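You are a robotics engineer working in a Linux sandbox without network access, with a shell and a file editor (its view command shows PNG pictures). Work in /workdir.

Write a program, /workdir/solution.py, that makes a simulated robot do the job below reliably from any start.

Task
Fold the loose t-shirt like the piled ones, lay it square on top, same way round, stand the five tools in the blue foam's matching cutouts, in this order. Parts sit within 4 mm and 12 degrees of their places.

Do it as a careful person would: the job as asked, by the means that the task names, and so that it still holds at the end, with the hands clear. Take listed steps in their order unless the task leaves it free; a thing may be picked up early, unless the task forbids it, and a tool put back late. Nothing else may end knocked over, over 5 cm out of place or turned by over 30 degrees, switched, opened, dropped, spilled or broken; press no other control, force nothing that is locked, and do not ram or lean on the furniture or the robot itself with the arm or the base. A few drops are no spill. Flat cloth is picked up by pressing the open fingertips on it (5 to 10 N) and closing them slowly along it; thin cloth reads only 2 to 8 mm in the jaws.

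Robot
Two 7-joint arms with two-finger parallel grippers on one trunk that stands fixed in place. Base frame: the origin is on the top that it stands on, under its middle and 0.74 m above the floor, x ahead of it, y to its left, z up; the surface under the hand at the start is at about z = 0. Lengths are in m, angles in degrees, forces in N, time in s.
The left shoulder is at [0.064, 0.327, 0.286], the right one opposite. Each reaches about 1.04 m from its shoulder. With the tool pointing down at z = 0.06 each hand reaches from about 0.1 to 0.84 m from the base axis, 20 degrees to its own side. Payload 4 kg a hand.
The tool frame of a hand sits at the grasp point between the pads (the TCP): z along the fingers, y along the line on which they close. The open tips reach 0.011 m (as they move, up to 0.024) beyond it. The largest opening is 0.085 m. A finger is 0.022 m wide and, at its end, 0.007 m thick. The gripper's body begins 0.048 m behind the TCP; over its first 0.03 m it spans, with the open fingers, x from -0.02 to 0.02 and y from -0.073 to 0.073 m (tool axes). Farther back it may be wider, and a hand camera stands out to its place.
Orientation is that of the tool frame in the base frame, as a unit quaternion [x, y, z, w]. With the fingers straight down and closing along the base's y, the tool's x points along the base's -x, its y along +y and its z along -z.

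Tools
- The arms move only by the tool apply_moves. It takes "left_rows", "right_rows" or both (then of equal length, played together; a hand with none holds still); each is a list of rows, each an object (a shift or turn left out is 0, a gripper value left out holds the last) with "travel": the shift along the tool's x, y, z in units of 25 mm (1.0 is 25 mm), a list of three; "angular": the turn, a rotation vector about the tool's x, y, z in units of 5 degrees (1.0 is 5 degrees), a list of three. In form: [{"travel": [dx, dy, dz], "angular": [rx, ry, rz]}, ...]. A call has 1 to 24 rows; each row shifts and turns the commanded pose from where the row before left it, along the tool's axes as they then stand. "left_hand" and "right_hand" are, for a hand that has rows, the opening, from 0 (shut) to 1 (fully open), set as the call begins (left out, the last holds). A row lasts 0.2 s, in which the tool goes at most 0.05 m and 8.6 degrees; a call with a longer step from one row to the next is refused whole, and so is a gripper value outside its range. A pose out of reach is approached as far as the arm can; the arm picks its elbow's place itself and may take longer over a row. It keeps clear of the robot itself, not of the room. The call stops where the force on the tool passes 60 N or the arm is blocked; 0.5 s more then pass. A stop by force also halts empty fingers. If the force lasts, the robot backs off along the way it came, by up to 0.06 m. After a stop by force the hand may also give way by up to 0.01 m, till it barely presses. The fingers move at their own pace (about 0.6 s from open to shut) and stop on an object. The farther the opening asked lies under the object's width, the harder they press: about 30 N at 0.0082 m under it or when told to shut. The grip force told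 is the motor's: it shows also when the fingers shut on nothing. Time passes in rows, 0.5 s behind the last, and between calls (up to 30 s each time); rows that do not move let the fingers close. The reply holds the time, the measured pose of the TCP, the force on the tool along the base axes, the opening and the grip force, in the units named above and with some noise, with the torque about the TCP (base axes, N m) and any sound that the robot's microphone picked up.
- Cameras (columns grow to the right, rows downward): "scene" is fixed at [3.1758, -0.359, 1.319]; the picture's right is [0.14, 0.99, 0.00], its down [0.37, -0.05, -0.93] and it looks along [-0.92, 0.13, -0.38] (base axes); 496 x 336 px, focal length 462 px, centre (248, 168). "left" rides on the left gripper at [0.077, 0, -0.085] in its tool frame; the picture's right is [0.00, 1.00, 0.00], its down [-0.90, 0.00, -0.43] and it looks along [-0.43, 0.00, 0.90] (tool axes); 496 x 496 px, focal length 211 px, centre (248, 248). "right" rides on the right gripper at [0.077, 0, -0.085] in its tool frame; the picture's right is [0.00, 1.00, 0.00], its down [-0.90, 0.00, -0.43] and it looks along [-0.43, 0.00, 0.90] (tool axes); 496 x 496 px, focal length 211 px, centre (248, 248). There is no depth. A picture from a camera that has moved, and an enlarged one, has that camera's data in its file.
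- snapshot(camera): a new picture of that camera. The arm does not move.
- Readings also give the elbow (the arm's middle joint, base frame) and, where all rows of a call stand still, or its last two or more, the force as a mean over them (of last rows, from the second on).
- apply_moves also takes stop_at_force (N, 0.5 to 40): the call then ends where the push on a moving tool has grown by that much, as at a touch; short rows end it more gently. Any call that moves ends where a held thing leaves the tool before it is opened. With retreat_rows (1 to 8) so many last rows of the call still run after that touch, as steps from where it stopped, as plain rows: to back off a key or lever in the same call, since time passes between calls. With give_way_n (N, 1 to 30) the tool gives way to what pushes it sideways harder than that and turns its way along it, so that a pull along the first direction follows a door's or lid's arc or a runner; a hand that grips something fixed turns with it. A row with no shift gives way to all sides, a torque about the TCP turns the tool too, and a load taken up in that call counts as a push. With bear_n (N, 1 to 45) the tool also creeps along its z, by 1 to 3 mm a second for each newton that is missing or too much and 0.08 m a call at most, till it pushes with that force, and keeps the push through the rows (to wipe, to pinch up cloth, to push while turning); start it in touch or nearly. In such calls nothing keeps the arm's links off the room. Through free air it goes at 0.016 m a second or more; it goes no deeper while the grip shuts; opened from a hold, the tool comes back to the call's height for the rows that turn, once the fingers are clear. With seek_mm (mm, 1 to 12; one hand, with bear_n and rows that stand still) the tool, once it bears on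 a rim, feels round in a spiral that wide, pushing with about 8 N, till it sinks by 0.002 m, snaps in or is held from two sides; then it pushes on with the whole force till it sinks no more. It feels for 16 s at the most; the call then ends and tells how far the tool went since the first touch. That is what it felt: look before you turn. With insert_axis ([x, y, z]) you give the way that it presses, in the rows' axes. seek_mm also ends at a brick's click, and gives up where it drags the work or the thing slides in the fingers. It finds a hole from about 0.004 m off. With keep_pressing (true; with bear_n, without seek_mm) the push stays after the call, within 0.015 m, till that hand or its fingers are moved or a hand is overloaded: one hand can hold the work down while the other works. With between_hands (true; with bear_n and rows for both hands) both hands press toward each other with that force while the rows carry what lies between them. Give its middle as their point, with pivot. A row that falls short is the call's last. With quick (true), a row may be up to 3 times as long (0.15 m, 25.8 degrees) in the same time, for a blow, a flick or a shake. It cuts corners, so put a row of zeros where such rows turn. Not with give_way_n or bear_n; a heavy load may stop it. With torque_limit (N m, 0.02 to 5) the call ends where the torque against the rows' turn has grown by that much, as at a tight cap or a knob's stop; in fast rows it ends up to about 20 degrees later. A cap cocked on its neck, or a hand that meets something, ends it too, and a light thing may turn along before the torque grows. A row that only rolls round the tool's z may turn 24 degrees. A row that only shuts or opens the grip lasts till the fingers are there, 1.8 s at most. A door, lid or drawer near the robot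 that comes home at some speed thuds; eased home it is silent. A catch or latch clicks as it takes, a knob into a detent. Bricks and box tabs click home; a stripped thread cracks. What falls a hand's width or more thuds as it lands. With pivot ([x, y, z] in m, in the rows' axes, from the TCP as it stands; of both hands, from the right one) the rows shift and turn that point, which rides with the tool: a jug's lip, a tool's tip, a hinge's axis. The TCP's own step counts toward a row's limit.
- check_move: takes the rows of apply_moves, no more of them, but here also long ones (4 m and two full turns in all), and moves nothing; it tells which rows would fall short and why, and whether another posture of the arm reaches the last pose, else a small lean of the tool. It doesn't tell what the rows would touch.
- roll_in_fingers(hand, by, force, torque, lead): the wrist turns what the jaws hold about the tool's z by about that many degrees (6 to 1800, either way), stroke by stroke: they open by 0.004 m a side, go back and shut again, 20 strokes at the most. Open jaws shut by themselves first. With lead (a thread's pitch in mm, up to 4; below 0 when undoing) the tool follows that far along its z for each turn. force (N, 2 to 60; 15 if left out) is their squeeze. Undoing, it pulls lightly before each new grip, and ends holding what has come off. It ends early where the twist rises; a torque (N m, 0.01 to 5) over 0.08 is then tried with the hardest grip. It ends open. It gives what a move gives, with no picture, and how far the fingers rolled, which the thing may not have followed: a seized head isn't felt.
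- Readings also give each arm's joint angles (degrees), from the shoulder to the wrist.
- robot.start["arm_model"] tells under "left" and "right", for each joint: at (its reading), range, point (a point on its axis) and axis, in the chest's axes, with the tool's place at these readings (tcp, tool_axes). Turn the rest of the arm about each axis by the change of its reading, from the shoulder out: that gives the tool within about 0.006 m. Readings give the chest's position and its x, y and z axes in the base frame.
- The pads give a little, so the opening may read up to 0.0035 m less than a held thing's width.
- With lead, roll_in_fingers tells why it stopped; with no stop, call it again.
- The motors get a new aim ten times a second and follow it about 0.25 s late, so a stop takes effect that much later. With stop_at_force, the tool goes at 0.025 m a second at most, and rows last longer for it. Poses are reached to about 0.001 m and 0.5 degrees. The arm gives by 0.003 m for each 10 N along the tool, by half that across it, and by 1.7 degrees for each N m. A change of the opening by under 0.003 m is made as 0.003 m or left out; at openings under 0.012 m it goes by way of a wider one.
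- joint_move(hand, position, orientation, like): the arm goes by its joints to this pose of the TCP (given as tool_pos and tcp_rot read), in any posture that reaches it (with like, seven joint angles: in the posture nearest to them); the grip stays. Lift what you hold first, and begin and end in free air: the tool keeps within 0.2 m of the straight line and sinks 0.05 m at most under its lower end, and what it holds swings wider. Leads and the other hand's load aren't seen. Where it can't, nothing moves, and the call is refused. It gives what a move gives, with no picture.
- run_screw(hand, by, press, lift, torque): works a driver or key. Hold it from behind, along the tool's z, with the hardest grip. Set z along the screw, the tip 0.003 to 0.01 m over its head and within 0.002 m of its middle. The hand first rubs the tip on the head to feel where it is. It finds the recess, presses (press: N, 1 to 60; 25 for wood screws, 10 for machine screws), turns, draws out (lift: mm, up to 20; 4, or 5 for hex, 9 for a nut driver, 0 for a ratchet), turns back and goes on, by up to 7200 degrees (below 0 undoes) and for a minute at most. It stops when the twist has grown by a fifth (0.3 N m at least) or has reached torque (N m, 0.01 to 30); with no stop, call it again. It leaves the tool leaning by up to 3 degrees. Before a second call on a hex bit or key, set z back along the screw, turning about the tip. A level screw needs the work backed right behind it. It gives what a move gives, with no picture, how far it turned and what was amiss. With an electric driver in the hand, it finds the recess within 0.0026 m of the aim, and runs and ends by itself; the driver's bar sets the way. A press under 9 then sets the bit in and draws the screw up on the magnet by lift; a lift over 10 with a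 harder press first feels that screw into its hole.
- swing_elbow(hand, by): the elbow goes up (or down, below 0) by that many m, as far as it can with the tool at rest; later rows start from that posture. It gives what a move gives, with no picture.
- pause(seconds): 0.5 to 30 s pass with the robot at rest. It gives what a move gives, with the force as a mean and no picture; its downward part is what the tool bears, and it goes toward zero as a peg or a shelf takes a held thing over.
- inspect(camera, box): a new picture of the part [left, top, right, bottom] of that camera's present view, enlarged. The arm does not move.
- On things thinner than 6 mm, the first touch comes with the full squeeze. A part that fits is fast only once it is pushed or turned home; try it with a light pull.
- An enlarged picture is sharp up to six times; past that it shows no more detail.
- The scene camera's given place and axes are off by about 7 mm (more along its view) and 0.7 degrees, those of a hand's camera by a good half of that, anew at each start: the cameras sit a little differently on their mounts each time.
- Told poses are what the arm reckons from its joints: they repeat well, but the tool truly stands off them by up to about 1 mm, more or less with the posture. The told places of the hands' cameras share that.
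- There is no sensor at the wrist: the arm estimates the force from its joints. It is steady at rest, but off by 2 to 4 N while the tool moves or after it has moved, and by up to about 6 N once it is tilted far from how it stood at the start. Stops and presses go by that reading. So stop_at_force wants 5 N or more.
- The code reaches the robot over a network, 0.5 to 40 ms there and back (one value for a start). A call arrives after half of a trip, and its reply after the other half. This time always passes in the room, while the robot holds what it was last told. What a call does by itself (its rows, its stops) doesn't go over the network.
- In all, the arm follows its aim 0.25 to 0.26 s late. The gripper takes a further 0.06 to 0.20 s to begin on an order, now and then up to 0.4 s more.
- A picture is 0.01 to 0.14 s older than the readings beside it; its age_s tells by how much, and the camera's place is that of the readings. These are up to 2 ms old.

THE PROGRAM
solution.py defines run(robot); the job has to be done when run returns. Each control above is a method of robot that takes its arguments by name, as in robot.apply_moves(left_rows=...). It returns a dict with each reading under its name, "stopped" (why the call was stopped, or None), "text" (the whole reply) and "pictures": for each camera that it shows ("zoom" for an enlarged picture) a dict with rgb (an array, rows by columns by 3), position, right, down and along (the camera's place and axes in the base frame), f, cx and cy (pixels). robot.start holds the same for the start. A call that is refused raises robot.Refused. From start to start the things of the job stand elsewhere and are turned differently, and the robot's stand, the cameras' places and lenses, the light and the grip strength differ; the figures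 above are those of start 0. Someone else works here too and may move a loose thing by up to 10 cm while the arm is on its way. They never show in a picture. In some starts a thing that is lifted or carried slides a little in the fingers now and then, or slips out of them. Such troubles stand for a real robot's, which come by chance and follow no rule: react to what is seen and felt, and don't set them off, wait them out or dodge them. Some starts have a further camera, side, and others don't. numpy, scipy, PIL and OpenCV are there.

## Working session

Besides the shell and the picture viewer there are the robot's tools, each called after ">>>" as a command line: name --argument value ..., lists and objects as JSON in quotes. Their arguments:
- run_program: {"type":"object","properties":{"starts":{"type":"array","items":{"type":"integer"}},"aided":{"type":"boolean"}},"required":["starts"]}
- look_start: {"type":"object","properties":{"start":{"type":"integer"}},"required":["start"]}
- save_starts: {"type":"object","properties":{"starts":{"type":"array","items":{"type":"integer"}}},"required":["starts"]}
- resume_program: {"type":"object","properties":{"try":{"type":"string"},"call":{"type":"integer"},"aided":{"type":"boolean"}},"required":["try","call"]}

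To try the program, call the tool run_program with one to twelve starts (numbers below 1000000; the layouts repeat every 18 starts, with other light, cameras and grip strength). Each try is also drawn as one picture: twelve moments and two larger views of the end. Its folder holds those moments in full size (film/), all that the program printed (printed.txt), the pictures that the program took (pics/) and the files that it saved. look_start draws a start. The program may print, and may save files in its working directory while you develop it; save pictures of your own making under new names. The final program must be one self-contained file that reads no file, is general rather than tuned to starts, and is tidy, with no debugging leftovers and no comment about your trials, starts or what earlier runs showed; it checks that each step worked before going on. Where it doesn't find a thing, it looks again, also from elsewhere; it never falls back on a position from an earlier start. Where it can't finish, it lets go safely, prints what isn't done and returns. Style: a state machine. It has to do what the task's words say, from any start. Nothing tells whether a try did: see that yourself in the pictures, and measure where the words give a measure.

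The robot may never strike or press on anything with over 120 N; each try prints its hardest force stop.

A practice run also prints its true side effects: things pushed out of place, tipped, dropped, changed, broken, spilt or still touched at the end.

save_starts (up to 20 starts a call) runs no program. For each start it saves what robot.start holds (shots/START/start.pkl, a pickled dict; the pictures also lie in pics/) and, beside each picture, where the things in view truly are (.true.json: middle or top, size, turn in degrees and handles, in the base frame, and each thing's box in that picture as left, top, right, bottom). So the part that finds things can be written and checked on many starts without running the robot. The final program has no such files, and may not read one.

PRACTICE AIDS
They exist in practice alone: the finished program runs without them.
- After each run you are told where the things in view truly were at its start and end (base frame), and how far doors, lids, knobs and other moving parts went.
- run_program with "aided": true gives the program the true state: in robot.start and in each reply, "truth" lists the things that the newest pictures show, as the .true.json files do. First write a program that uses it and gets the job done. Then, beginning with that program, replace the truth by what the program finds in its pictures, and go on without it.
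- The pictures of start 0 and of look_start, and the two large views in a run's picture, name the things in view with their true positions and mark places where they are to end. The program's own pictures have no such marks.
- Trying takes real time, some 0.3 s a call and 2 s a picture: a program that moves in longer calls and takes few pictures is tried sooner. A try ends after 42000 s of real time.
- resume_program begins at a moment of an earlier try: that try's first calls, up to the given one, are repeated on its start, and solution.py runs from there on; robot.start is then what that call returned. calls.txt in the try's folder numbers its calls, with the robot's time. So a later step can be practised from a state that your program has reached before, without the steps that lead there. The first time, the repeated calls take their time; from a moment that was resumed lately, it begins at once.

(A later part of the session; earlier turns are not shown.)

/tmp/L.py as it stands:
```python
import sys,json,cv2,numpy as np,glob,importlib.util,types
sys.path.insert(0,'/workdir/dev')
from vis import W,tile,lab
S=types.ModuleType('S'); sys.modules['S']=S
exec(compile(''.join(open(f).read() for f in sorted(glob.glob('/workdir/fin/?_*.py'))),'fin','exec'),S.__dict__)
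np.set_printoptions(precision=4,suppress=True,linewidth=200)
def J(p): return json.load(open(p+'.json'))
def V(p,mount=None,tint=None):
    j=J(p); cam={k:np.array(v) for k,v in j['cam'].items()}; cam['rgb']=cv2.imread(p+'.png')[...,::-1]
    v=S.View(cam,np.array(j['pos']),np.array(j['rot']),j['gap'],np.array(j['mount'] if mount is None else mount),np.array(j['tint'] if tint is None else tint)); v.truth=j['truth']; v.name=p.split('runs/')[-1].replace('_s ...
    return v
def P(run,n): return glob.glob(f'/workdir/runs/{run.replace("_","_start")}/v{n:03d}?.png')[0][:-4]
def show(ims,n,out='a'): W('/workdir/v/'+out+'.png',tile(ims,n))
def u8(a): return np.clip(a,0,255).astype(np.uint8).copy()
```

>>> run_program --starts '[0,1,2,3,4,5,7,9,13,14,43,187]' --aided true

```text
start 0: the program ran to its end; ended at 816 s after 528 calls; force stops 0; side effects: none; picture: runs/016_start0/film.png
truly, at the start (base frame, m): crew t-shirt middle [0.321, 0.264, 0.014], its own corners (two of the hem, then the upper outer ends) [[0.545, 0.089, 0.002], [0.534, 0.462, 0.002], [0.201, 0.527, 0.009], [0.228, 0.046, 0.002]], the middle of its top edge [0.18, 0.267, 0.002], 43% lying open; earplug jar middle [0.512, -0.211, 0.029], turned -73.0 degrees; pocket tape middle [0.372, -0.279, 0.017], turned -153.0 degrees; pocket level middle [0.533, 0.0, 0.017], turned -116.0 degrees; lockout padlock middle [0.523, 0.572, 0.038], turned -47.0 degrees; penlight middle [0.568, 0.453, 0.036], turned -56.0 degrees; tool foam middle [0.31, -0.105, 0.011], turned 90.0 degrees
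truly, at the end (base frame, m): crew t-shirt middle [0.297, 0.733, 0.051], its own corners (two of the hem, then the upper outer ends) [[0.155, 0.708, 0.041], [0.166, 0.763, 0.041], [0.257, 0.694, 0.04], [0.259, 0.767, 0.047]], the middle of its top edge [0.115, 0.724, 0.041], 29% lying open; earplug jar middle [0.274, -0.158, 0.037], turned -49.0 degrees; pocket tape middle [0.275, -0.058, 0.025], turned -90.0 degrees; pocket level middle [0.352, -0.069, 0.025], turned -90.0 degrees; lockout padlock middle [0.352, -0.165, 0.046], turned -90.0 degrees; penlight middle [0.316, -0.115, 0.044], turned -171.0 degrees; folded crew t-shirt middle [0.274, 0.727, 0.029], turned 90.0 degrees; folded crew t-shirt middle [0.262, 0.731, 0.009], turned 88.0 degrees; tool foam middle [0.308, -0.104, 0.011], turned 90.0 degrees
stand_tools: the level does not go into its cutout
Done.

start 1: the program ran to its end; ended at 1321 s after 868 calls; force stops 0; side effects: none; picture: runs/016_start1/film.png
truly, at the start (base frame, m): crew t-shirt middle [0.29, 0.254, 0.014], its own corners (two of the hem, then the upper outer ends) [[0.511, 0.074, 0.002], [0.508, 0.447, 0.002], [0.176, 0.519, 0.009], [0.19, 0.04, 0.002]], the middle of its top edge [0.15, 0.26, 0.002], 43% lying open; earplug jar middle [0.517, 0.015, 0.029], turned 106.0 degrees; pocket tape middle [0.437, -0.173, 0.017], turned -29.0 degrees; pocket level middle [0.53, -0.127, 0.017], turned 63.0 degrees; lockout padlock middle [0.52, 0.694, 0.038], turned 84.0 degrees; penlight middle [0.449, 0.565, 0.036], turned -87.0 degrees; tool foam middle [0.31, -0.105, 0.011], turned 90.0 degrees; folded crew t-shirt middle [0.184, 0.75, 0.029], turned 107.0 degrees; folded crew t-shirt middle [0.18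, 0.757, 0.009], turned 105.0 degrees
truly, at the end (base frame, m): crew t-shirt middle [0.46, -0.036, 0.013], its own corners (two of the hem, then the upper outer ends) [[0.341, -0.24, 0.002], [0.311, 0.132, 0.002], [0.439, 0.186, 0.001], [0.453, -0.213, 0.005]], the middle of its top edge [0.386, -0.016, 0.011], 39% lying open; earplug jar middle [0.272, -0.168, 0.037], turned 96.0 degrees; pocket tape middle [0.281, -0.06, 0.032], turned 90.0 degrees; pocket level middle [0.471, 0.008, 0.016], turned -68.0 degrees; lockout padlock middle [0.555, 0.941, 0.038], turned 51.0 degrees; penlight middle [0.51, -0.33, 0.014], turned -91.0 degrees; folded crew t-shirt middle [0.184, 0.75, 0.029], turned 107.0 degrees; folded crew t-shirt middle [0.18, 0.757, 0.009], turned 105.0 degrees; tool foam middle [0.312, -0.104, 0.011], turned 90.0 degrees
park_tools: the fingers came down on something at the tape
halve: the collar does not lie flat
halve: the collar does not lie flat
halve: the collar does not lie flat
stand_tools: the tape does not go into its cutout
stand_tools: the cutout for the padlock is not in view
stand_tools: the cutout for the level is not in view
stand_tools: the penlight is not in view
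stand_tools: the cutout for the padlock is not in view
stand_tools: the level does not come to stand
stand_tools: the jar does not stand in its cutout
stand_tools: the fingers came down on something at the level
stand_tools: the cutout for the padlock is not in view
stand_tools: stopped in row 4 (right hand): the held thing left the tool; the commanded pose is now the measured one
Not done: folding the shirt; standing all tools in the foam

start 2: the program ran to its end; ended at 545 s after 404 calls; force stops 0; side effects: none; picture: runs/016_start2/film.png
truly, at the start (base frame, m): crew t-shirt middle [0.338, 0.243, 0.014], its own corners (two of the hem, then the upper outer ends) [[0.576, 0.086, 0.002], [0.536, 0.457, 0.002], [0.199, 0.496, 0.009], [0.261, 0.02, 0.002]], the middle of its top edge [0.198, 0.236, 0.002], 42% lying open; earplug jar middle [0.432, 0.041, 0.029], turned -61.0 degrees; pocket tape middle [0.505, -0.123, 0.017], turned -89.0 degrees; pocket level middle [0.526, -0.241, 0.017], turned 159.0 degrees; lockout padlock middle [0.531, 0.742, 0.038], turned 140.0 degrees; penlight middle [0.559, 0.681, 0.036], turned -115.0 degrees; tool foam middle [0.31, -0.105, 0.011], turned 90.0 degrees
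truly, at the end (base frame, m): crew t-shirt middle [0.339, 0.243, 0.014], its own corners (two of the hem, then the upper outer ends) [[0.597, 0.079, 0.015], [0.536, 0.457, 0.002], [0.199, 0.496, 0.009], [0.261, 0.02, 0.002]], the middle of its top edge [0.198, 0.236, 0.002], 43% lying open; earplug jar middle [0.276, -0.161, 0.037], turned -121.0 degrees; pocket tape middle [0.279, -0.061, 0.025], turned -90.0 degrees; pocket level middle [0.357, -0.07, 0.025], turned -90.0 degrees; lockout padlock middle [0.356, -0.165, 0.046], turned 90.0 degrees; penlight middle [0.318, -0.118, 0.044], turned -149.0 degrees; folded crew t-shirt middle [0.283, 0.768, 0.029], turned 89.0 degrees; folded crew t-shirt middle [0.277, 0.778, 0.009], turned 86.0 degrees; tool foam middle [0.311, -0.105, 0.011], turned 90.0 degrees
spread: the shirt has moved
spread: the shirt has moved
spread: the shirt has moved
spread: the shirt has moved
stand_tools: stopped in row 8 (right hand): the held thing left the tool; the commanded pose is now the measured one
Not done: folding the shirt

start 3: the program ran to its end; ended at 727 s after 446 calls; force stops 0; side effects: none; picture: runs/016_start3/film.png
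truly, at the start (base frame, m): crew t-shirt middle [0.305, 0.265, 0.014], its own corners (two of the hem, then the upper outer ends) [[0.529, 0.09, 0.002], [0.519, 0.462, 0.002], [0.186, 0.528, 0.009], [0.21, 0.049, 0.002]], the middle of its top edge [0.165, 0.269, 0.002], 43% lying open; earplug jar middle [0.505, -0.003, 0.029], turned -124.0 degrees; pocket tape middle [0.441, -0.139, 0.017], turned -144.0 degrees; pocket level middle [0.491, -0.251, 0.017], turned -78.0 degrees; lockout padlock middle [0.526, 0.75, 0.038], turned 37.0 degrees; penlight middle [0.553, 0.56, 0.036], turned -159.0 degrees; tool foam middle [0.31, -0.105, 0.011], turned 90.0 degrees; folded crew t-shirt middle [0.252, 0.723, 0.029], turned 97.0 degrees; folded crew t-shirt middle [0.248, 0.724, 0.009], turned 94.0 degrees
truly, at the end (base frame, m): crew t-shirt middle [0.274, 0.719, 0.052], its own corners (two of the hem, then the upper outer ends) [[0.148, 0.638, 0.047], [0.158, 0.734, 0.04], [0.245, 0.665, 0.04], [0.208, 0.689, 0.041]], the middle of its top edge [0.092, 0.725, 0.041], 29% lying open; earplug jar middle [0.276, -0.159, 0.037], turned -123.0 degrees; pocket tape middle [0.279, -0.06, 0.025], turned -90.0 degrees; pocket level middle [0.357, -0.071, 0.025], turned 90.0 degrees; lockout padlock middle [0.356, -0.163, 0.046], turned -90.0 degrees; penlight middle [0.319, -0.116, 0.044], turned 166.0 degrees; folded crew t-shirt middle [0.247, 0.722, 0.029], turned 95.0 degrees; folded crew t-shirt middle [0.237, 0.721, 0.009], turned 93.0 degrees; tool foam middle [0.311, -0.104, 0.011], turned 90.0 degrees
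check_fold: the shirt does not lie square on the pile
Not done: laying the shirt square

start 4: the program ran to its end; ended at 759 s after 453 calls; force stops 0; side effects: none; picture: runs/016_start4/film.png
truly, at the start (base frame, m): crew t-shirt middle [0.334, 0.236, 0.014], its own corners (two of the hem, then the upper outer ends) [[0.556, 0.059, 0.002], [0.55, 0.432, 0.002], [0.218, 0.501, 0.009], [0.237, 0.022, 0.002]], the middle of its top edge [0.194, 0.242, 0.002], 43% lying open; earplug jar middle [0.51, -0.178, 0.029], turned -92.0 degrees; pocket tape middle [0.521, 0.01, 0.017], turned 177.0 degrees; pocket level middle [0.471, -0.103, 0.017], turned 10.0 degrees; lockout padlock middle [0.549, 0.55, 0.038], turned -110.0 degrees; penlight middle [0.516, 0.757, 0.036], turned -87.0 degrees; tool foam middle [0.31, -0.105, 0.011], turned 90.0 degrees; folded crew t-shirt middle [0.25, 0.735, 0.029], turned 78.0 degrees; folded crew t-shirt middle [0.248, 0.741, 0.009], turned 75.0 degrees
truly, at the end (base frame, m): crew t-shirt middle [0.254, 0.716, 0.053], its own corners (two of the hem, then the upper outer ends) [[0.116, 0.686, 0.041], [0.132, 0.809, 0.041], [0.198, 0.697, 0.04], [0.204, 0.725, 0.044]], the middle of its top edge [0.085, 0.764, 0.041], 29% lying open; earplug jar middle [0.277, -0.16, 0.037], turned -70.0 degrees; pocket tape middle [0.279, -0.061, 0.025], turned -90.0 degrees; pocket level middle [0.356, -0.07, 0.025], turned 91.0 degrees; lockout padlock middle [0.355, -0.167, 0.046], turned 90.0 degrees; penlight middle [0.319, -0.117, 0.044], turned -141.0 degrees; folded crew t-shirt middle [0.246, 0.729, 0.029], turned 76.0 degrees; folded crew t-shirt middle [0.239, 0.734, 0.009], turned 74.0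 degrees; tool foam middle [0.311, -0.106, 0.011], turned 90.0 degrees
Done.

start 5: the program ran to its end; ended at 781 s after 488 calls; force stops 0; side effects: none; picture: runs/016_start5/film.png
truly, at the start (base frame, m): crew t-shirt middle [0.321, 0.264, 0.014], its own corners (two of the hem, then the upper outer ends) [[0.545, 0.089, 0.002], [0.534, 0.462, 0.002], [0.201, 0.527, 0.009], [0.228, 0.046, 0.002]], the middle of its top edge [0.18, 0.267, 0.002], 43% lying open; earplug jar middle [0.509, 0.046, 0.029], turned 165.0 degrees; pocket tape middle [0.434, -0.096, 0.017], turned 10.0 degrees; pocket level middle [0.535, -0.142, 0.017], turned -92.0 degrees; lockout padlock middle [0.512, 0.694, 0.038], turned 173.0 degrees; penlight middle [0.485, 0.744, 0.036], turned 33.0 degrees; tool foam middle [0.31, -0.105, 0.011], turned 90.0 degrees; folded crew t-shirt middle [0.194, 0.744, 0.029], turned 90.0 degrees; folded crew t-shirt middle [0.188, 0.752, 0.009], turned 87.0 degrees
truly, at the end (base frame, m): earplug jar middle [0.276, -0.158, 0.037], turned 113.0 degrees; pocket tape middle [0.276, -0.058, 0.025], turned 90.0 degrees; pocket level middle [0.354, -0.069, 0.025], turned -90.0 degrees; lockout padlock middle [0.353, -0.164, 0.046], turned 90.0 degrees; penlight middle [0.316, -0.117, 0.044], turned -61.0 degrees; tool foam middle [0.309, -0.104, 0.011], turned 90.0 degrees
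Done.

start 7: the program ran to its end; ended at 728 s after 447 calls; force stops 0; side effects: none; picture: runs/016_start7/film.png
truly, at the start (base frame, m): crew t-shirt middle [0.296, 0.257, 0.014], its own corners (two of the hem, then the upper outer ends) [[0.525, 0.089, 0.002], [0.504, 0.461, 0.002], [0.17, 0.517, 0.009], [0.207, 0.039, 0.002]], the middle of its top edge [0.155, 0.257, 0.002], 42% lying open; earplug jar middle [0.428, -0.117, 0.029], turned 90.0 degrees; pocket tape middle [0.445, -0.213, 0.017], turned 85.0 degrees; pocket level middle [0.538, -0.21, 0.017], turned 75.0 degrees; lockout padlock middle [0.491, 0.652, 0.038], turned -177.0 degrees; penlight middle [0.526, 0.58, 0.036], turned -131.0 degrees; tool foam middle [0.31, -0.105, 0.011], turned 90.0 degrees
truly, at the end (base frame, m): crew t-shirt middle [0.202, 0.733, 0.053], its own corners (two of the hem, then the upper outer ends) [[0.107, 0.645, 0.04], [0.098, 0.791, 0.041], [0.168, 0.716, 0.047], [0.191, 0.622, 0.06]], the middle of its top edge [0.041, 0.786, 0.041], 30% lying open; earplug jar middle [0.277, -0.16, 0.037], turned 96.0 degrees; pocket tape middle [0.281, -0.061, 0.025], turned 90.0 degrees; pocket level middle [0.357, -0.07, 0.025], turned 90.0 degrees; lockout padlock middle [0.357, -0.165, 0.046], turned 90.0 degrees; penlight middle [0.318, -0.116, 0.044], turned -170.0 degrees; folded crew t-shirt middle [0.184, 0.745, 0.029], turned 78.0 degrees; folded crew t-shirt middle [0.176, 0.753, 0.009], turned 77.0 degrees; tool foam middle [0.311, -0.105, 0.011], turned 90.0 degrees
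Done.

start 9: the program ran to its end; ended at 736 s after 473 calls; force stops 0; side effects: none; picture: runs/016_start9/film.png
truly, at the start (base frame, m): crew t-shirt middle [0.355, 0.238, 0.014], its own corners (two of the hem, then the upper outer ends) [[0.583, 0.068, 0.002], [0.564, 0.44, 0.002], [0.23, 0.498, 0.009], [0.264, 0.02, 0.002]], the middle of its top edge [0.214, 0.239, 0.002], 43% lying open; earplug jar middle [0.466, -0.135, 0.029], turned -81.0 degrees; pocket tape middle [0.436, 0.02, 0.017], turned 53.0 degrees; pocket level middle [0.556, -0.048, 0.017], turned 32.0 degrees; lockout padlock middle [0.437, 0.489, 0.038], turned -10.0 degrees; penlight middle [0.566, 0.612, 0.036], turned -45.0 degrees; tool foam middle [0.31, -0.105, 0.011], turned 90.0 degrees
truly, at the end (base frame, m): crew t-shirt middle [0.285, 0.749, 0.053], its own corners (two of the hem, then the upper outer ends) [[0.154, 0.645, 0.041], [0.163, 0.779, 0.047], [0.25, 0.711, 0.04], [0.228, 0.726, 0.041]], the middle of its top edge [0.109, 0.731, 0.041], 29% lying open; earplug jar middle [0.277, -0.161, 0.037], turned -68.0 degrees; pocket tape middle [0.279, -0.061, 0.025], turned 91.0 degrees; pocket level middle [0.357, -0.07, 0.025], turned 90.0 degrees; lockout padlock middle [0.357, -0.166, 0.046], turned -90.0 degrees; penlight middle [0.321, -0.117, 0.044], turned -84.0 degrees; folded crew t-shirt middle [0.266, 0.752, 0.029], turned 98.0 degrees; folded crew t-shirt middle [0.256, 0.744, 0.009], turned 96.0 degrees; tool foam middle [0.311, -0.105, 0.011], turned 90.0 degrees
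park_tools: the level has not stayed where it was put
Done.

start 13: the program ran to its end; ended at 767 s after 488 calls; force stops 0; side effects: none; picture: runs/016_start13/film.png
truly, at the start (base frame, m): crew t-shirt middle [0.321, 0.264, 0.014], its own corners (two of the hem, then the upper outer ends) [[0.545, 0.089, 0.002], [0.534, 0.462, 0.002], [0.201, 0.527, 0.009], [0.228, 0.047, 0.002]], the middle of its top edge [0.18, 0.267, 0.002], 43% lying open; earplug jar middle [0.526, -0.016, 0.029], turned -36.0 degrees; pocket tape middle [0.434, -0.145, 0.017], turned -72.0 degrees; pocket level middle [0.463, -0.017, 0.017], turned 82.0 degrees; lockout padlock middle [0.478, 0.505, 0.038], turned 67.0 degrees; penlight middle [0.552, 0.534, 0.036], turned 32.0 degrees; tool foam middle [0.31, -0.105, 0.011], turned 90.0 degrees
truly, at the end (base frame, m): crew t-shirt middle [0.202, 0.736, 0.052], its own corners (two of the hem, then the upper outer ends) [[0.087, 0.655, 0.041], [0.093, 0.723, 0.041], [0.15, 0.701, 0.04], [0.143, 0.761, 0.057]], the middle of its top edge [0.023, 0.698, 0.041], 30% lying open; earplug jar middle [0.276, -0.159, 0.037], turned -38.0 degrees; pocket tape middle [0.279, -0.058, 0.025], turned -90.0 degrees; pocket level middle [0.356, -0.068, 0.025], turned 90.0 degrees; lockout padlock middle [0.355, -0.164, 0.046], turned -90.0 degrees; penlight middle [0.319, -0.115, 0.044], turned -86.0 degrees; folded crew t-shirt middle [0.183, 0.725, 0.029], turned 102.0 degrees; folded crew t-shirt middle [0.175, 0.721, 0.009], turned 100.0 degrees; tool foam middle [0.31, -0.103, 0.011], turned 90.0 degrees
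park_tools: stopped in row 18 (left hand): the held thing left the tool; the commanded pose is now the measured one
stand_tools: stopped in row 7 (right hand): the held thing left the tool; the commanded pose is now the measured one
Done.

start 14: the program ran to its end; ended at 764 s after 473 calls; force stops 0; side effects: none; picture: runs/016_start14/film.png
truly, at the start (base frame, m): crew t-shirt middle [0.346, 0.255, 0.014], its own corners (two of the hem, then the upper outer ends) [[0.578, 0.09, 0.002], [0.552, 0.461, 0.002], [0.216, 0.513, 0.009], [0.261, 0.035, 0.002]], the middle of its top edge [0.206, 0.253, 0.002], 43% lying open; earplug jar middle [0.443, -0.061, 0.029], turned -67.0 degrees; pocket tape middle [0.507, -0.203, 0.017], turned 142.0 degrees; pocket level middle [0.33, -0.29, 0.017], turned 54.0 degrees; lockout padlock middle [0.547, 0.753, 0.038], turned -163.0 degrees; penlight middle [0.574, 0.635, 0.036], turned 110.0 degrees; tool foam middle [0.31, -0.105, 0.011], turned 90.0 degrees; folded crew t-shirt middle [0.275, 0.765, 0.029], turned 101.0 degrees; folded crew t-shirt middle [0.271, 0.765, 0.009], turned 98.0 degrees
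truly, at the end (base frame, m): crew t-shirt middle [0.285, 0.771, 0.051], its own corners (two of the hem, then the upper outer ends) [[0.163, 0.715, 0.041], [0.165, 0.772, 0.041], [0.245, 0.72, 0.04], [0.221, 0.809, 0.05]], the middle of its top edge [0.104, 0.735, 0.041], 30% lying open; earplug jar middle [0.278, -0.162, 0.037], turned -65.0 degrees; pocket tape middle [0.281, -0.06, 0.025], turned -90.0 degrees; pocket level middle [0.358, -0.071, 0.025], turned 90.0 degrees; lockout padlock middle [0.357, -0.165, 0.046], turned 90.0 degrees; penlight middle [0.32, -0.118, 0.044], turned 70.0 degrees; folded crew t-shirt middle [0.267, 0.761, 0.029], turned 102.0 degrees; folded crew t-shirt middle [0.258, 0.757, 0.009], turned 100.0 degrees; tool foam middle [0.313, -0.106, 0.011], turned 90.0 degrees
Done.

start 43: the program ran to its end; ended at 746 s after 458 calls; force stops 0; side effects: none; picture: runs/016_start43/film.png
truly, at the start (base frame, m): crew t-shirt middle [0.296, 0.257, 0.014], its own corners (two of the hem, then the upper outer ends) [[0.525, 0.089, 0.002], [0.504, 0.461, 0.002], [0.17, 0.517, 0.009], [0.207, 0.039, 0.002]], the middle of its top edge [0.155, 0.257, 0.002], 42% lying open; earplug jar middle [0.428, -0.117, 0.029], turned 90.0 degrees; pocket tape middle [0.445, -0.213, 0.017], turned 85.0 degrees; pocket level middle [0.538, -0.21, 0.017], turned 75.0 degrees; lockout padlock middle [0.491, 0.652, 0.038], turned -177.0 degrees; penlight middle [0.526, 0.58, 0.036], turned -131.0 degrees; tool foam middle [0.31, -0.105, 0.011], turned 90.0 degrees
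truly, at the end (base frame, m): crew t-shirt middle [0.203, 0.74, 0.053], its own corners (two of the hem, then the upper outer ends) [[0.047, 0.696, 0.042], [0.111, 0.788, 0.041], [0.151, 0.742, 0.04], [0.185, 0.636, 0.052]], the middle of its top edge [0.033, 0.795, 0.041], 31% lying open; earplug jar middle [0.277, -0.163, 0.037], turned 97.0 degrees; pocket tape middle [0.28, -0.062, 0.025], turned 90.0 degrees; pocket level middle [0.357, -0.072, 0.025], turned 90.0 degrees; lockout padlock middle [0.358, -0.166, 0.046], turned 90.0 degrees; penlight middle [0.32, -0.117, 0.044], turned -169.0 degrees; folded crew t-shirt middle [0.187, 0.751, 0.029], turned 78.0 degrees; folded crew t-shirt middle [0.179, 0.76, 0.009], turned 76.0 degrees; tool foam middle [0.311, -0.106, 0.011], turned 90.0 degrees
park_tools: the tape is not in the fingers
Done.

start 187: the program ran to its end; ended at 1245 s after 851 calls; force stops 0; side effects: none; picture: runs/016_start187/film.png
truly, at the start (base frame, m): crew t-shirt middle [0.296, 0.257, 0.014], its own corners (two of the hem, then the upper outer ends) [[0.525, 0.089, 0.002], [0.504, 0.461, 0.002], [0.17, 0.517, 0.009], [0.207, 0.039, 0.002]], the middle of its top edge [0.155, 0.257, 0.002], 42% lying open; earplug jar middle [0.428, -0.117, 0.029], turned 90.0 degrees; pocket tape middle [0.445, -0.213, 0.017], turned 85.0 degrees; pocket level middle [0.538, -0.21, 0.017], turned 75.0 degrees; lockout padlock middle [0.491, 0.652, 0.038], turned -177.0 degrees; penlight middle [0.526, 0.58, 0.036], turned -131.0 degrees; tool foam middle [0.31, -0.105, 0.011], turned 90.0 degrees
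truly, at the end (base frame, m): crew t-shirt middle [0.201, 0.737, 0.053], its own corners (two of the hem, then the upper outer ends) [[0.059, 0.701, 0.046], [0.085, 0.821, 0.041], [0.152, 0.723, 0.04], [0.148, 0.737, 0.043]], the middle of its top edge [0.035, 0.789, 0.042], 30% lying open; earplug jar middle [0.275, -0.158, 0.037], turned 98.0 degrees; pocket tape middle [0.277, -0.058, 0.025], turned 90.0 degrees; pocket level middle [0.354, -0.069, 0.025], turned 90.0 degrees; lockout padlock middle [0.354, -0.165, 0.046], turned 91.0 degrees; penlight middle [0.319, -0.117, 0.044], turned -169.0 degrees; folded crew t-shirt middle [0.183, 0.748, 0.029], turned 77.0 degrees; folded crew t-shirt middle [0.176, 0.755, 0.009], turned 76.0 degrees; tool foam middle [0.309, -0.104, 0.011], turned 90.0 degrees
park_tools: the level is not in the fingers
stand_tools: the padlock does not go into its cutout
stand_tools: the padlock does not go into its cutout
stand_tools: the padlock does not go into its cutout
stand_tools: the padlock does not go into its cutout
stand_tools: the padlock does not go into its cutout
stand_tools: the padlock does not go into its cutout
Done.
```

```bash
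cd /tmp; python3 pk.py 3 016_0 016_3 016_4 016_5 016_7 016_9; cp /workdir/v/a.png /workdir/v/b.png; python3 pk.py 2 016_13 016_14 016_43 016_187; grep -h VAR /workdir/runs/016_start{0,3,4,5,7,9,13,14,43,187}/log.txt
```

```text
VAR 30 [(-0.1, 0.555), (0.163, 0.32)] [(-0.115, 0.054)] 0.012 0.028
VAR 30 [(-0.1, 0.555), (0.2, 0.28)] [(0.05, 0.26), (-0.05, 0.18), (-0.115, 0.054)] 0.012 0.028
VAR 30 [(-0.1, 0.555), (0.163, 0.32)] [(0.05, 0.28), (-0.05, 0.19), (-0.115, 0.054)] 0.004 0.028
VAR 0 [(-0.1, 0.555), (0.163, 0.32)] [(-0.115, 0.054)] 0.012 0.018
VAR 0 [(-0.1, 0.555), (0.163, 0.32)] [(0.05, 0.28), (-0.05, 0.19), (-0.115, 0.054)] 0.012 0.018
VAR 20 [(-0.1, 0.555), (0.163, 0.32)] [(0.05, 0.28), (-0.05, 0.19), (-0.115, 0.054)] 0.012 0.024
VAR 30 [(-0.1, 0.555), (0.163, 0.32)] [(-0.115, 0.054)] 0.02 0.028
VAR 20 [(-0.1, 0.555), (0.163, 0.32)] [(-0.115, 0.054)] 0.012 0.024
VAR 30 [(-0.1, 0.555), (0.163, 0.32)] [(0.05, 0.28), (-0.05, 0.19), (-0.115, 0.054)] 0.02 0.022
VAR 30 [(-0.1, 0.555), (0.163, 0.32)] [(0.05, 0.28), (-0.05, 0.19), (-0.115, 0.054)] 0.012 0.038
```

View /workdir/v/b.png

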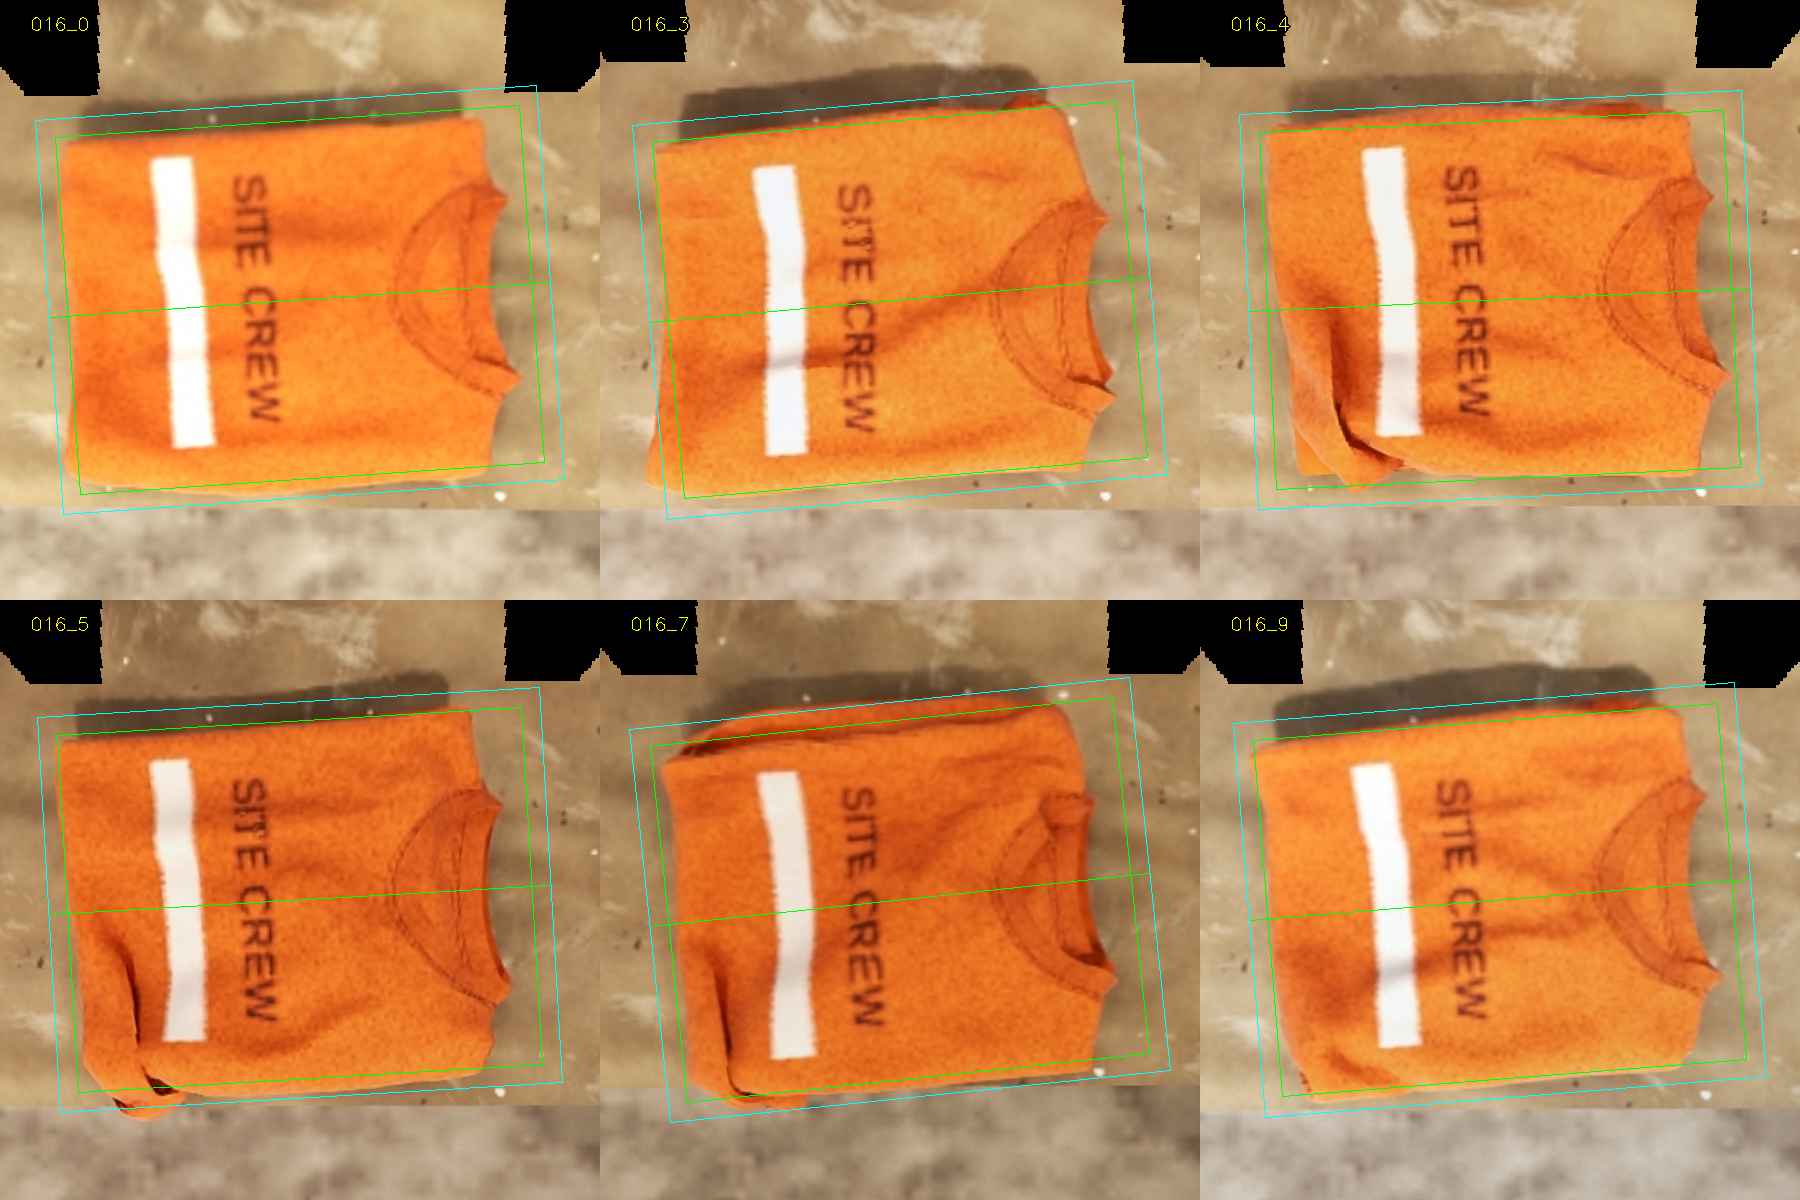

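View /workdir/v/a.png

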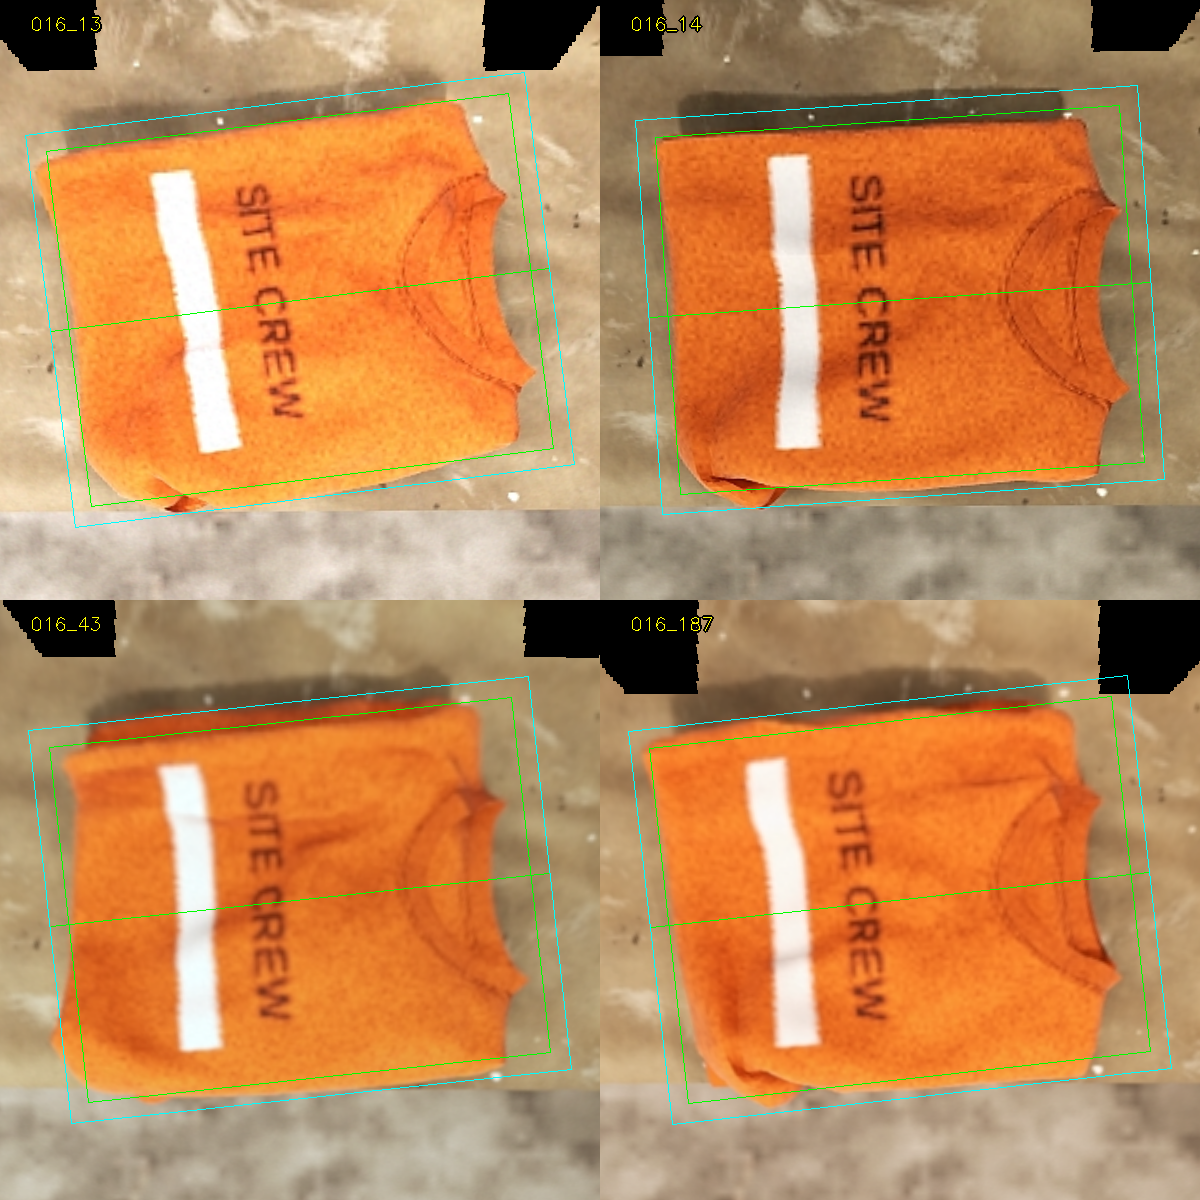

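```bash
cd /workdir/runs; grep -n -A14 "STATE spread" 016_start2/log.txt | cut -c1-260 | head -60; cd /tmp; cat hv.py | head -40
```

```text
134:STATE spread call 165
135-[166] apply t=225.9 real=745  | l [0.4401 0.4304 0.2994] f0 g85.3 F[0.1, 1.4, -1.4] gf0.0 q[-19  12  -5  90   1  78  14] 
136-[167] apply t=228.8 real=754  | r [0.4398 0.0899 0.3002] f0 g85.3 F[1.5, 0.9, 0.5] gf0.1 q[ 48  37   2  51  -1  92 -47] 
137-   SHIRT v169 {'centre': [0.338, 0.243, 0.014], 'corners': [[0.199, 0.496, 0.009], [0.239, 0.016, 0.006], [0.585, 0.085, 0.022], [0.536, 0.457, 0.002]], 'top_z': 0.057, 'own_corners': [[0.576, 0.086, 0.002], [0.536, 0.457, 0.002], [0.199, 0.496, 0.009], [0
138-[170] apply t=231.4 real=764  | l [0.5163 0.4395 0.1607] f8 g85.3 F[0.1, 2.6, -0.1] gf0.1 q[-16  28  -3  93   1  59   4] 
139-[171] apply t=232.7 real=768  | r [0.5651 0.0946 0.1602] f8 g85.3 F[1.5, 0.5, -1.4] gf0.1 q[ 40  56   0  40   0  85 -32] 
140-[172] apply t=234.5 real=790  | l [0.5152 0.4399 0.0066] f8 g42.1 F[0.1, 2.1, 0.3] gf0.0 q[-15  43  -2 101   2  36   4] | r [0.5649 0.0938 0.0059] f8 g42.1 F[1.3, 1.8, -1.2] gf0.1 q[ 40  63   0  53   0  64 -32] 
141-   shirt moved? v173 False
142-   shirt moved? v174 True
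143-SETBACK spread the shirt has moved
144-[175] apply t=235.6 real=830  | l [0.5149 0.4398 0.0068] f8 g50.0 F[-0.1, 2.0, 0.0] gf0.1 q[-15  43  -2 102   2  36   4] 
145-[176] apply t=237.5 real=907  | l [0.5152 0.4389 0.1488] f8 g50.0 F[-0.7, 1.8, 1.0] gf0.1 q[-15  29  -2  94   2  57   4] 
146-[177] apply t=238.4 real=951  | r [0.5648 0.0939 0.0063] f8 g50.0 F[1.2, 2.2, -1.3] gf0.1 q[ 40  63   0  53   0  64 -32] 
147-[178] apply t=240.3 real=1002  | r [0.5646 0.0939 0.1495] f8 g50.0 F[0.9, 0.4, -1.9] gf0.1 q[ 40  56   1  42   0  82 -32] 
148:STATE spread call 178
149-[179] apply t=241.6 real=1007  | l [0.4392 0.431  0.3012] f0 g85.3 F[0.0, 1.8, -0.3] gf0.1 q[-18  12  -4  90   1  78  14] 
150-[180] apply t=244.1 real=1014  | r [0.441  0.09   0.3018] f-0 g85.3 F[1.9, 3.2, -1.2] gf0.1 q[ 48  37   2  51  -1  92 -47] 
151-   SHIRT v182 {'centre': [0.339, 0.243, 0.014], 'corners': [[0.199, 0.496, 0.009], [0.239, 0.016, 0.006], [0.588, 0.076, 0.012], [0.536, 0.457, 0.002]], 'top_z': 0.057, 'own_corners': [[0.588, 0.076, 0.012], [0.536, 0.457, 0.002], [0.199, 0.496, 0.009], [0
152-[183] apply t=246.8 real=1025  | r [0.569  0.0891 0.1604] f8 g85.3 F[0.6, 1.6, -3.0] gf0.1 q[ 40  55   0  40   0  84 -31] 
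153-[184] apply t=248.8 real=1032  | l [0.5161 0.4389 0.1608] f8 g85.3 F[-0.6, 1.5, -0.5] gf0.0 q[-16  28  -4  93   2  59   3] 
154-[185] apply t=251.3 real=1101  | l [0.5156 0.4394 0.0069] f9 g42.1 F[-0.4, 2.5, 0.6] gf0.2 q[-15  43  -3 101   3  36   2] | r [0.5687 0.0887 0.0064] f9 g42.5 F[2.3, 2.1, 1.1] gf0.5 q[ 39  63   0  52   0  65 -30] 
155-   shirt moved? v186 False
156-   shirt moved? v187 True
157-SETBACK spread the shirt has moved
158-[188] apply t=252.4 real=1155  | l [0.5157 0.4394 0.007 ] f9 g50.0 F[-0.4, 2.6, 0.6] gf0.0 q[-15  43  -3 101   3  36   2] 
159-[189] apply t=254.3 real=1236  | l [0.5154 0.4392 0.1489] f9 g50.0 F[-0.8, 1.6, 0.1] gf0.1 q[-16  29  -4  94   2  57   4] 
160-[190] apply t=255.2 real=1274  | r [0.5687 0.0887 0.0065] f9 g50.4 F[2.3, 2.1, 1.0] gf0.0 q[ 39  63   0  52   0  65 -30] 
161-[191] apply t=256.4 real=1303  | r [0.5682 0.0883 0.1494] f9 g50.4 F[2.2, 2.4, -1.9] gf0.0 q[ 39  55   0  42   0  82 -30] 
162:STATE spread call 191
163-[192] apply t=257.7 real=1307  | l [0.4396 0.4297 0.2992] f0 g85.0 F[-1.3, 1.5, -0.4] gf0.0 q[-19  11  -6  91   1  77  14] 
164-[193] apply t=259.2 real=1311  | r [0.4389 0.0904 0.3002] f-0 g85.3 F[1.7, 2.2, -1.8] gf0.0 q[ 49  37   2  51  -1  92 -48] 
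165-   SHIRT v195 {'centre': [0.339, 0.243, 0.014], 'corners': [[0.199, 0.496, 0.009], [0.239, 0.016, 0.006], [0.593, 0.078, 0.016], [0.536, 0.457, 0.002]], 'top_z': 0.057, 'own_corners': [[0.593, 0.078, 0.016], [0.536, 0.457, 0.002], [0.199, 0.496, 0.009], [0
166-[196] apply t=261.8 real=1321  | r [0.5738 0.0908 0.16  ] f10 g85.3 F[1.6, 1.0, 0.2] gf0.0 q[ 39  56   0  38   0  85 -30] 
167-[197] apply t=263.9 real=1327  | l [0.5156 0.4407 0.1611] f9 g85.0 F[0.3, 2.3, -0.1] gf0.1 q[-16  28  -3  92   2  59   3] 
168-[198] apply t=265.6 real=1351  | l [0.5159 0.4398 0.0068] f9 g42.5 F[1.0, 1.2, -0.3] gf0.0 q[-15  43  -2 101   3  36   2] | r [0.5735 0.0894 0.0062] f9 g42.5 F[2.1, 1.1, -0.7] gf0.3 q[ 39  64   0  51   0  66 -30] 
169-   shirt moved? v199 False
170-   shirt moved? v200 True
171-SETBACK spread the shirt has moved
172-[201] apply t=266.7 real=1398  | l [0.5159 0.4399 0.007 ] f9 g50.4 F[-0.2, 2.1, 0.3] gf0.0 q[-16  43  -2 101   2  36   3] 
173-[202] apply t=268.6 real=1480  | l [0.5159 0.4394 0.1491] f9 g50.4 F[-0.1, 1.3, 0.7] gf0.1 q[-15  29  -3  94   2  57   3] 
174-[203] apply t=269.5 real=1528  | r [0.5736 0.0893 0.0067] f9 g50.4 F[2.3, 0.7, -0.6] gf0.0 q[ 39  64   0  51   0  65 -30] 
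175-[204] apply t=270.6 real=1585  | r [0.5735 0.0887 0.15  ] f9 g50.4 F[0.6, 0.1, -1.9] gf0.2 q[ 39  56   0  40   0  84 -30] 
176:STATE spread call 204
177-[205] apply t=271.9 real=1590  | l [0.4396 0.4291 0.3004] f0 g85.3 F[-0.7, 2.7, -0.2] gf0.0 q[-18  11  -4  91   1  78  13] 
178-[206] apply t=273.7 real=1595  | r [0.4391 0.089  0.3009] f0 g85.3 F[1.8, 0.0, 1.3] gf0.0 q[ 48  36   2  52  -1  92 -47] 
179-   SHIRT v208 {'centre': [0.339, 0.243, 0.014], 'corners': [[0.199, 0.496, 0.009], [0.239, 0.016, 0.006], [0.595, 0.079, 0.016], [0.536, 0.457, 0.002]], 'top_z': 0.057, 'own_corners': [[0.595, 0.079, 0.016], [0.536, 0.457, 0.002], [0.199, 0.496, 0.009], [0
180-[209] apply t=275.9 real=1605  | r [0.5762 0.0892 0.159 ] f10 g85.3 F[1.0, 0.7, -0.7] gf0.0 q[ 39  57   0  37   0  86 -29] 
181-[210] apply t=278.0 real=1611  | l [0.516  0.4391 0.1614] f9 g85.3 F[-0.8, 2.0, 0.2] gf0.1 q[-15  28  -2  92   1  60   4] 
182-[211] apply t=279.8 real=1638  | l [0.5159 0.4394 0.0064] f10 g42.5 F[0.0, 2.4, 0.5] gf0.1 q[-16  43  -3 102   3  36   2] | r [0.5757 0.0901 0.0068] f9 g42.5 F[1.4, 0.9, 0.8] gf0.1 q[ 39  64   0  50   0  65 -30] 
183-   shirt moved? v212 False
184-   shirt moved? v213 True
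185-SETBACK spread the shirt has moved
186-[214] apply t=280.8 real=1691  | l [0.516  0.4394 0.0063] f10 g50.4 F[0.2, 2.5, 0.5] gf0.0 q[-16  43  -3 102   3  36   2] 
187-[215] apply t=282.7 real=1787  | l [0.5167 0.4389 0.1492] f10 g50.4 F[-0.1, 2.1, 0.1] gf0.0 q[-15  29  -3  94   2  57   2] 
188-[216] apply t=283.6 real=1826  | r [0.5752 0.0897 0.0068] f9 g50.4 F[1.1, -0.2, -2.5] gf0.0 q[ 39  64   0  51   0  65 -30] 
189-[217] apply t=284.8 real=1856  | r [0.5756 0.0896 0.1501] f9 g50.4 F[1.3, 0.8, -3.1] gf0.0 q[ 39  57   0  39   0  84 -30] 
190-STATE return_foam call 217
from L import *
import re
def shirts(run,states=('halve',)):
    L=open(f'/workdir/runs/{run.replace("_","_start")}/log.txt').read().split('\n'); out=[]; st=None
    for l in L:
        if l.startswith('STATE'): st=l.split()[1]
        if l.startswith('   SHIRT') and st in states:
            n=int(l.split()[1][1:]); out.append((n,[V(P(run,n-1)),V(P(run,n))],eval(l[l.index('{'):])))
    return out
def draw(run,n,vs,t,cell=.0014):
    plan=S.Plan(vs,(.14,.66,-.36,.36),.005,cell); im=u8(plan.rgb)
    for k,c in enumerate(t.get('own_corners',[])):
        p=((np.array(c)-plan.origin)[1::-1]/cell).astype(int); cv2.circle(im,tuple(map(int,p)),4,(0,255,0) if k<2 else (0,0,255),1)
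    return lab(im,f'{run} v{n}')
if __name__=='__main__':
    show([draw(r,*s) for r in sys.argv[2:] for s in shirts(r)[:2]],int(sys.argv[1]))
```

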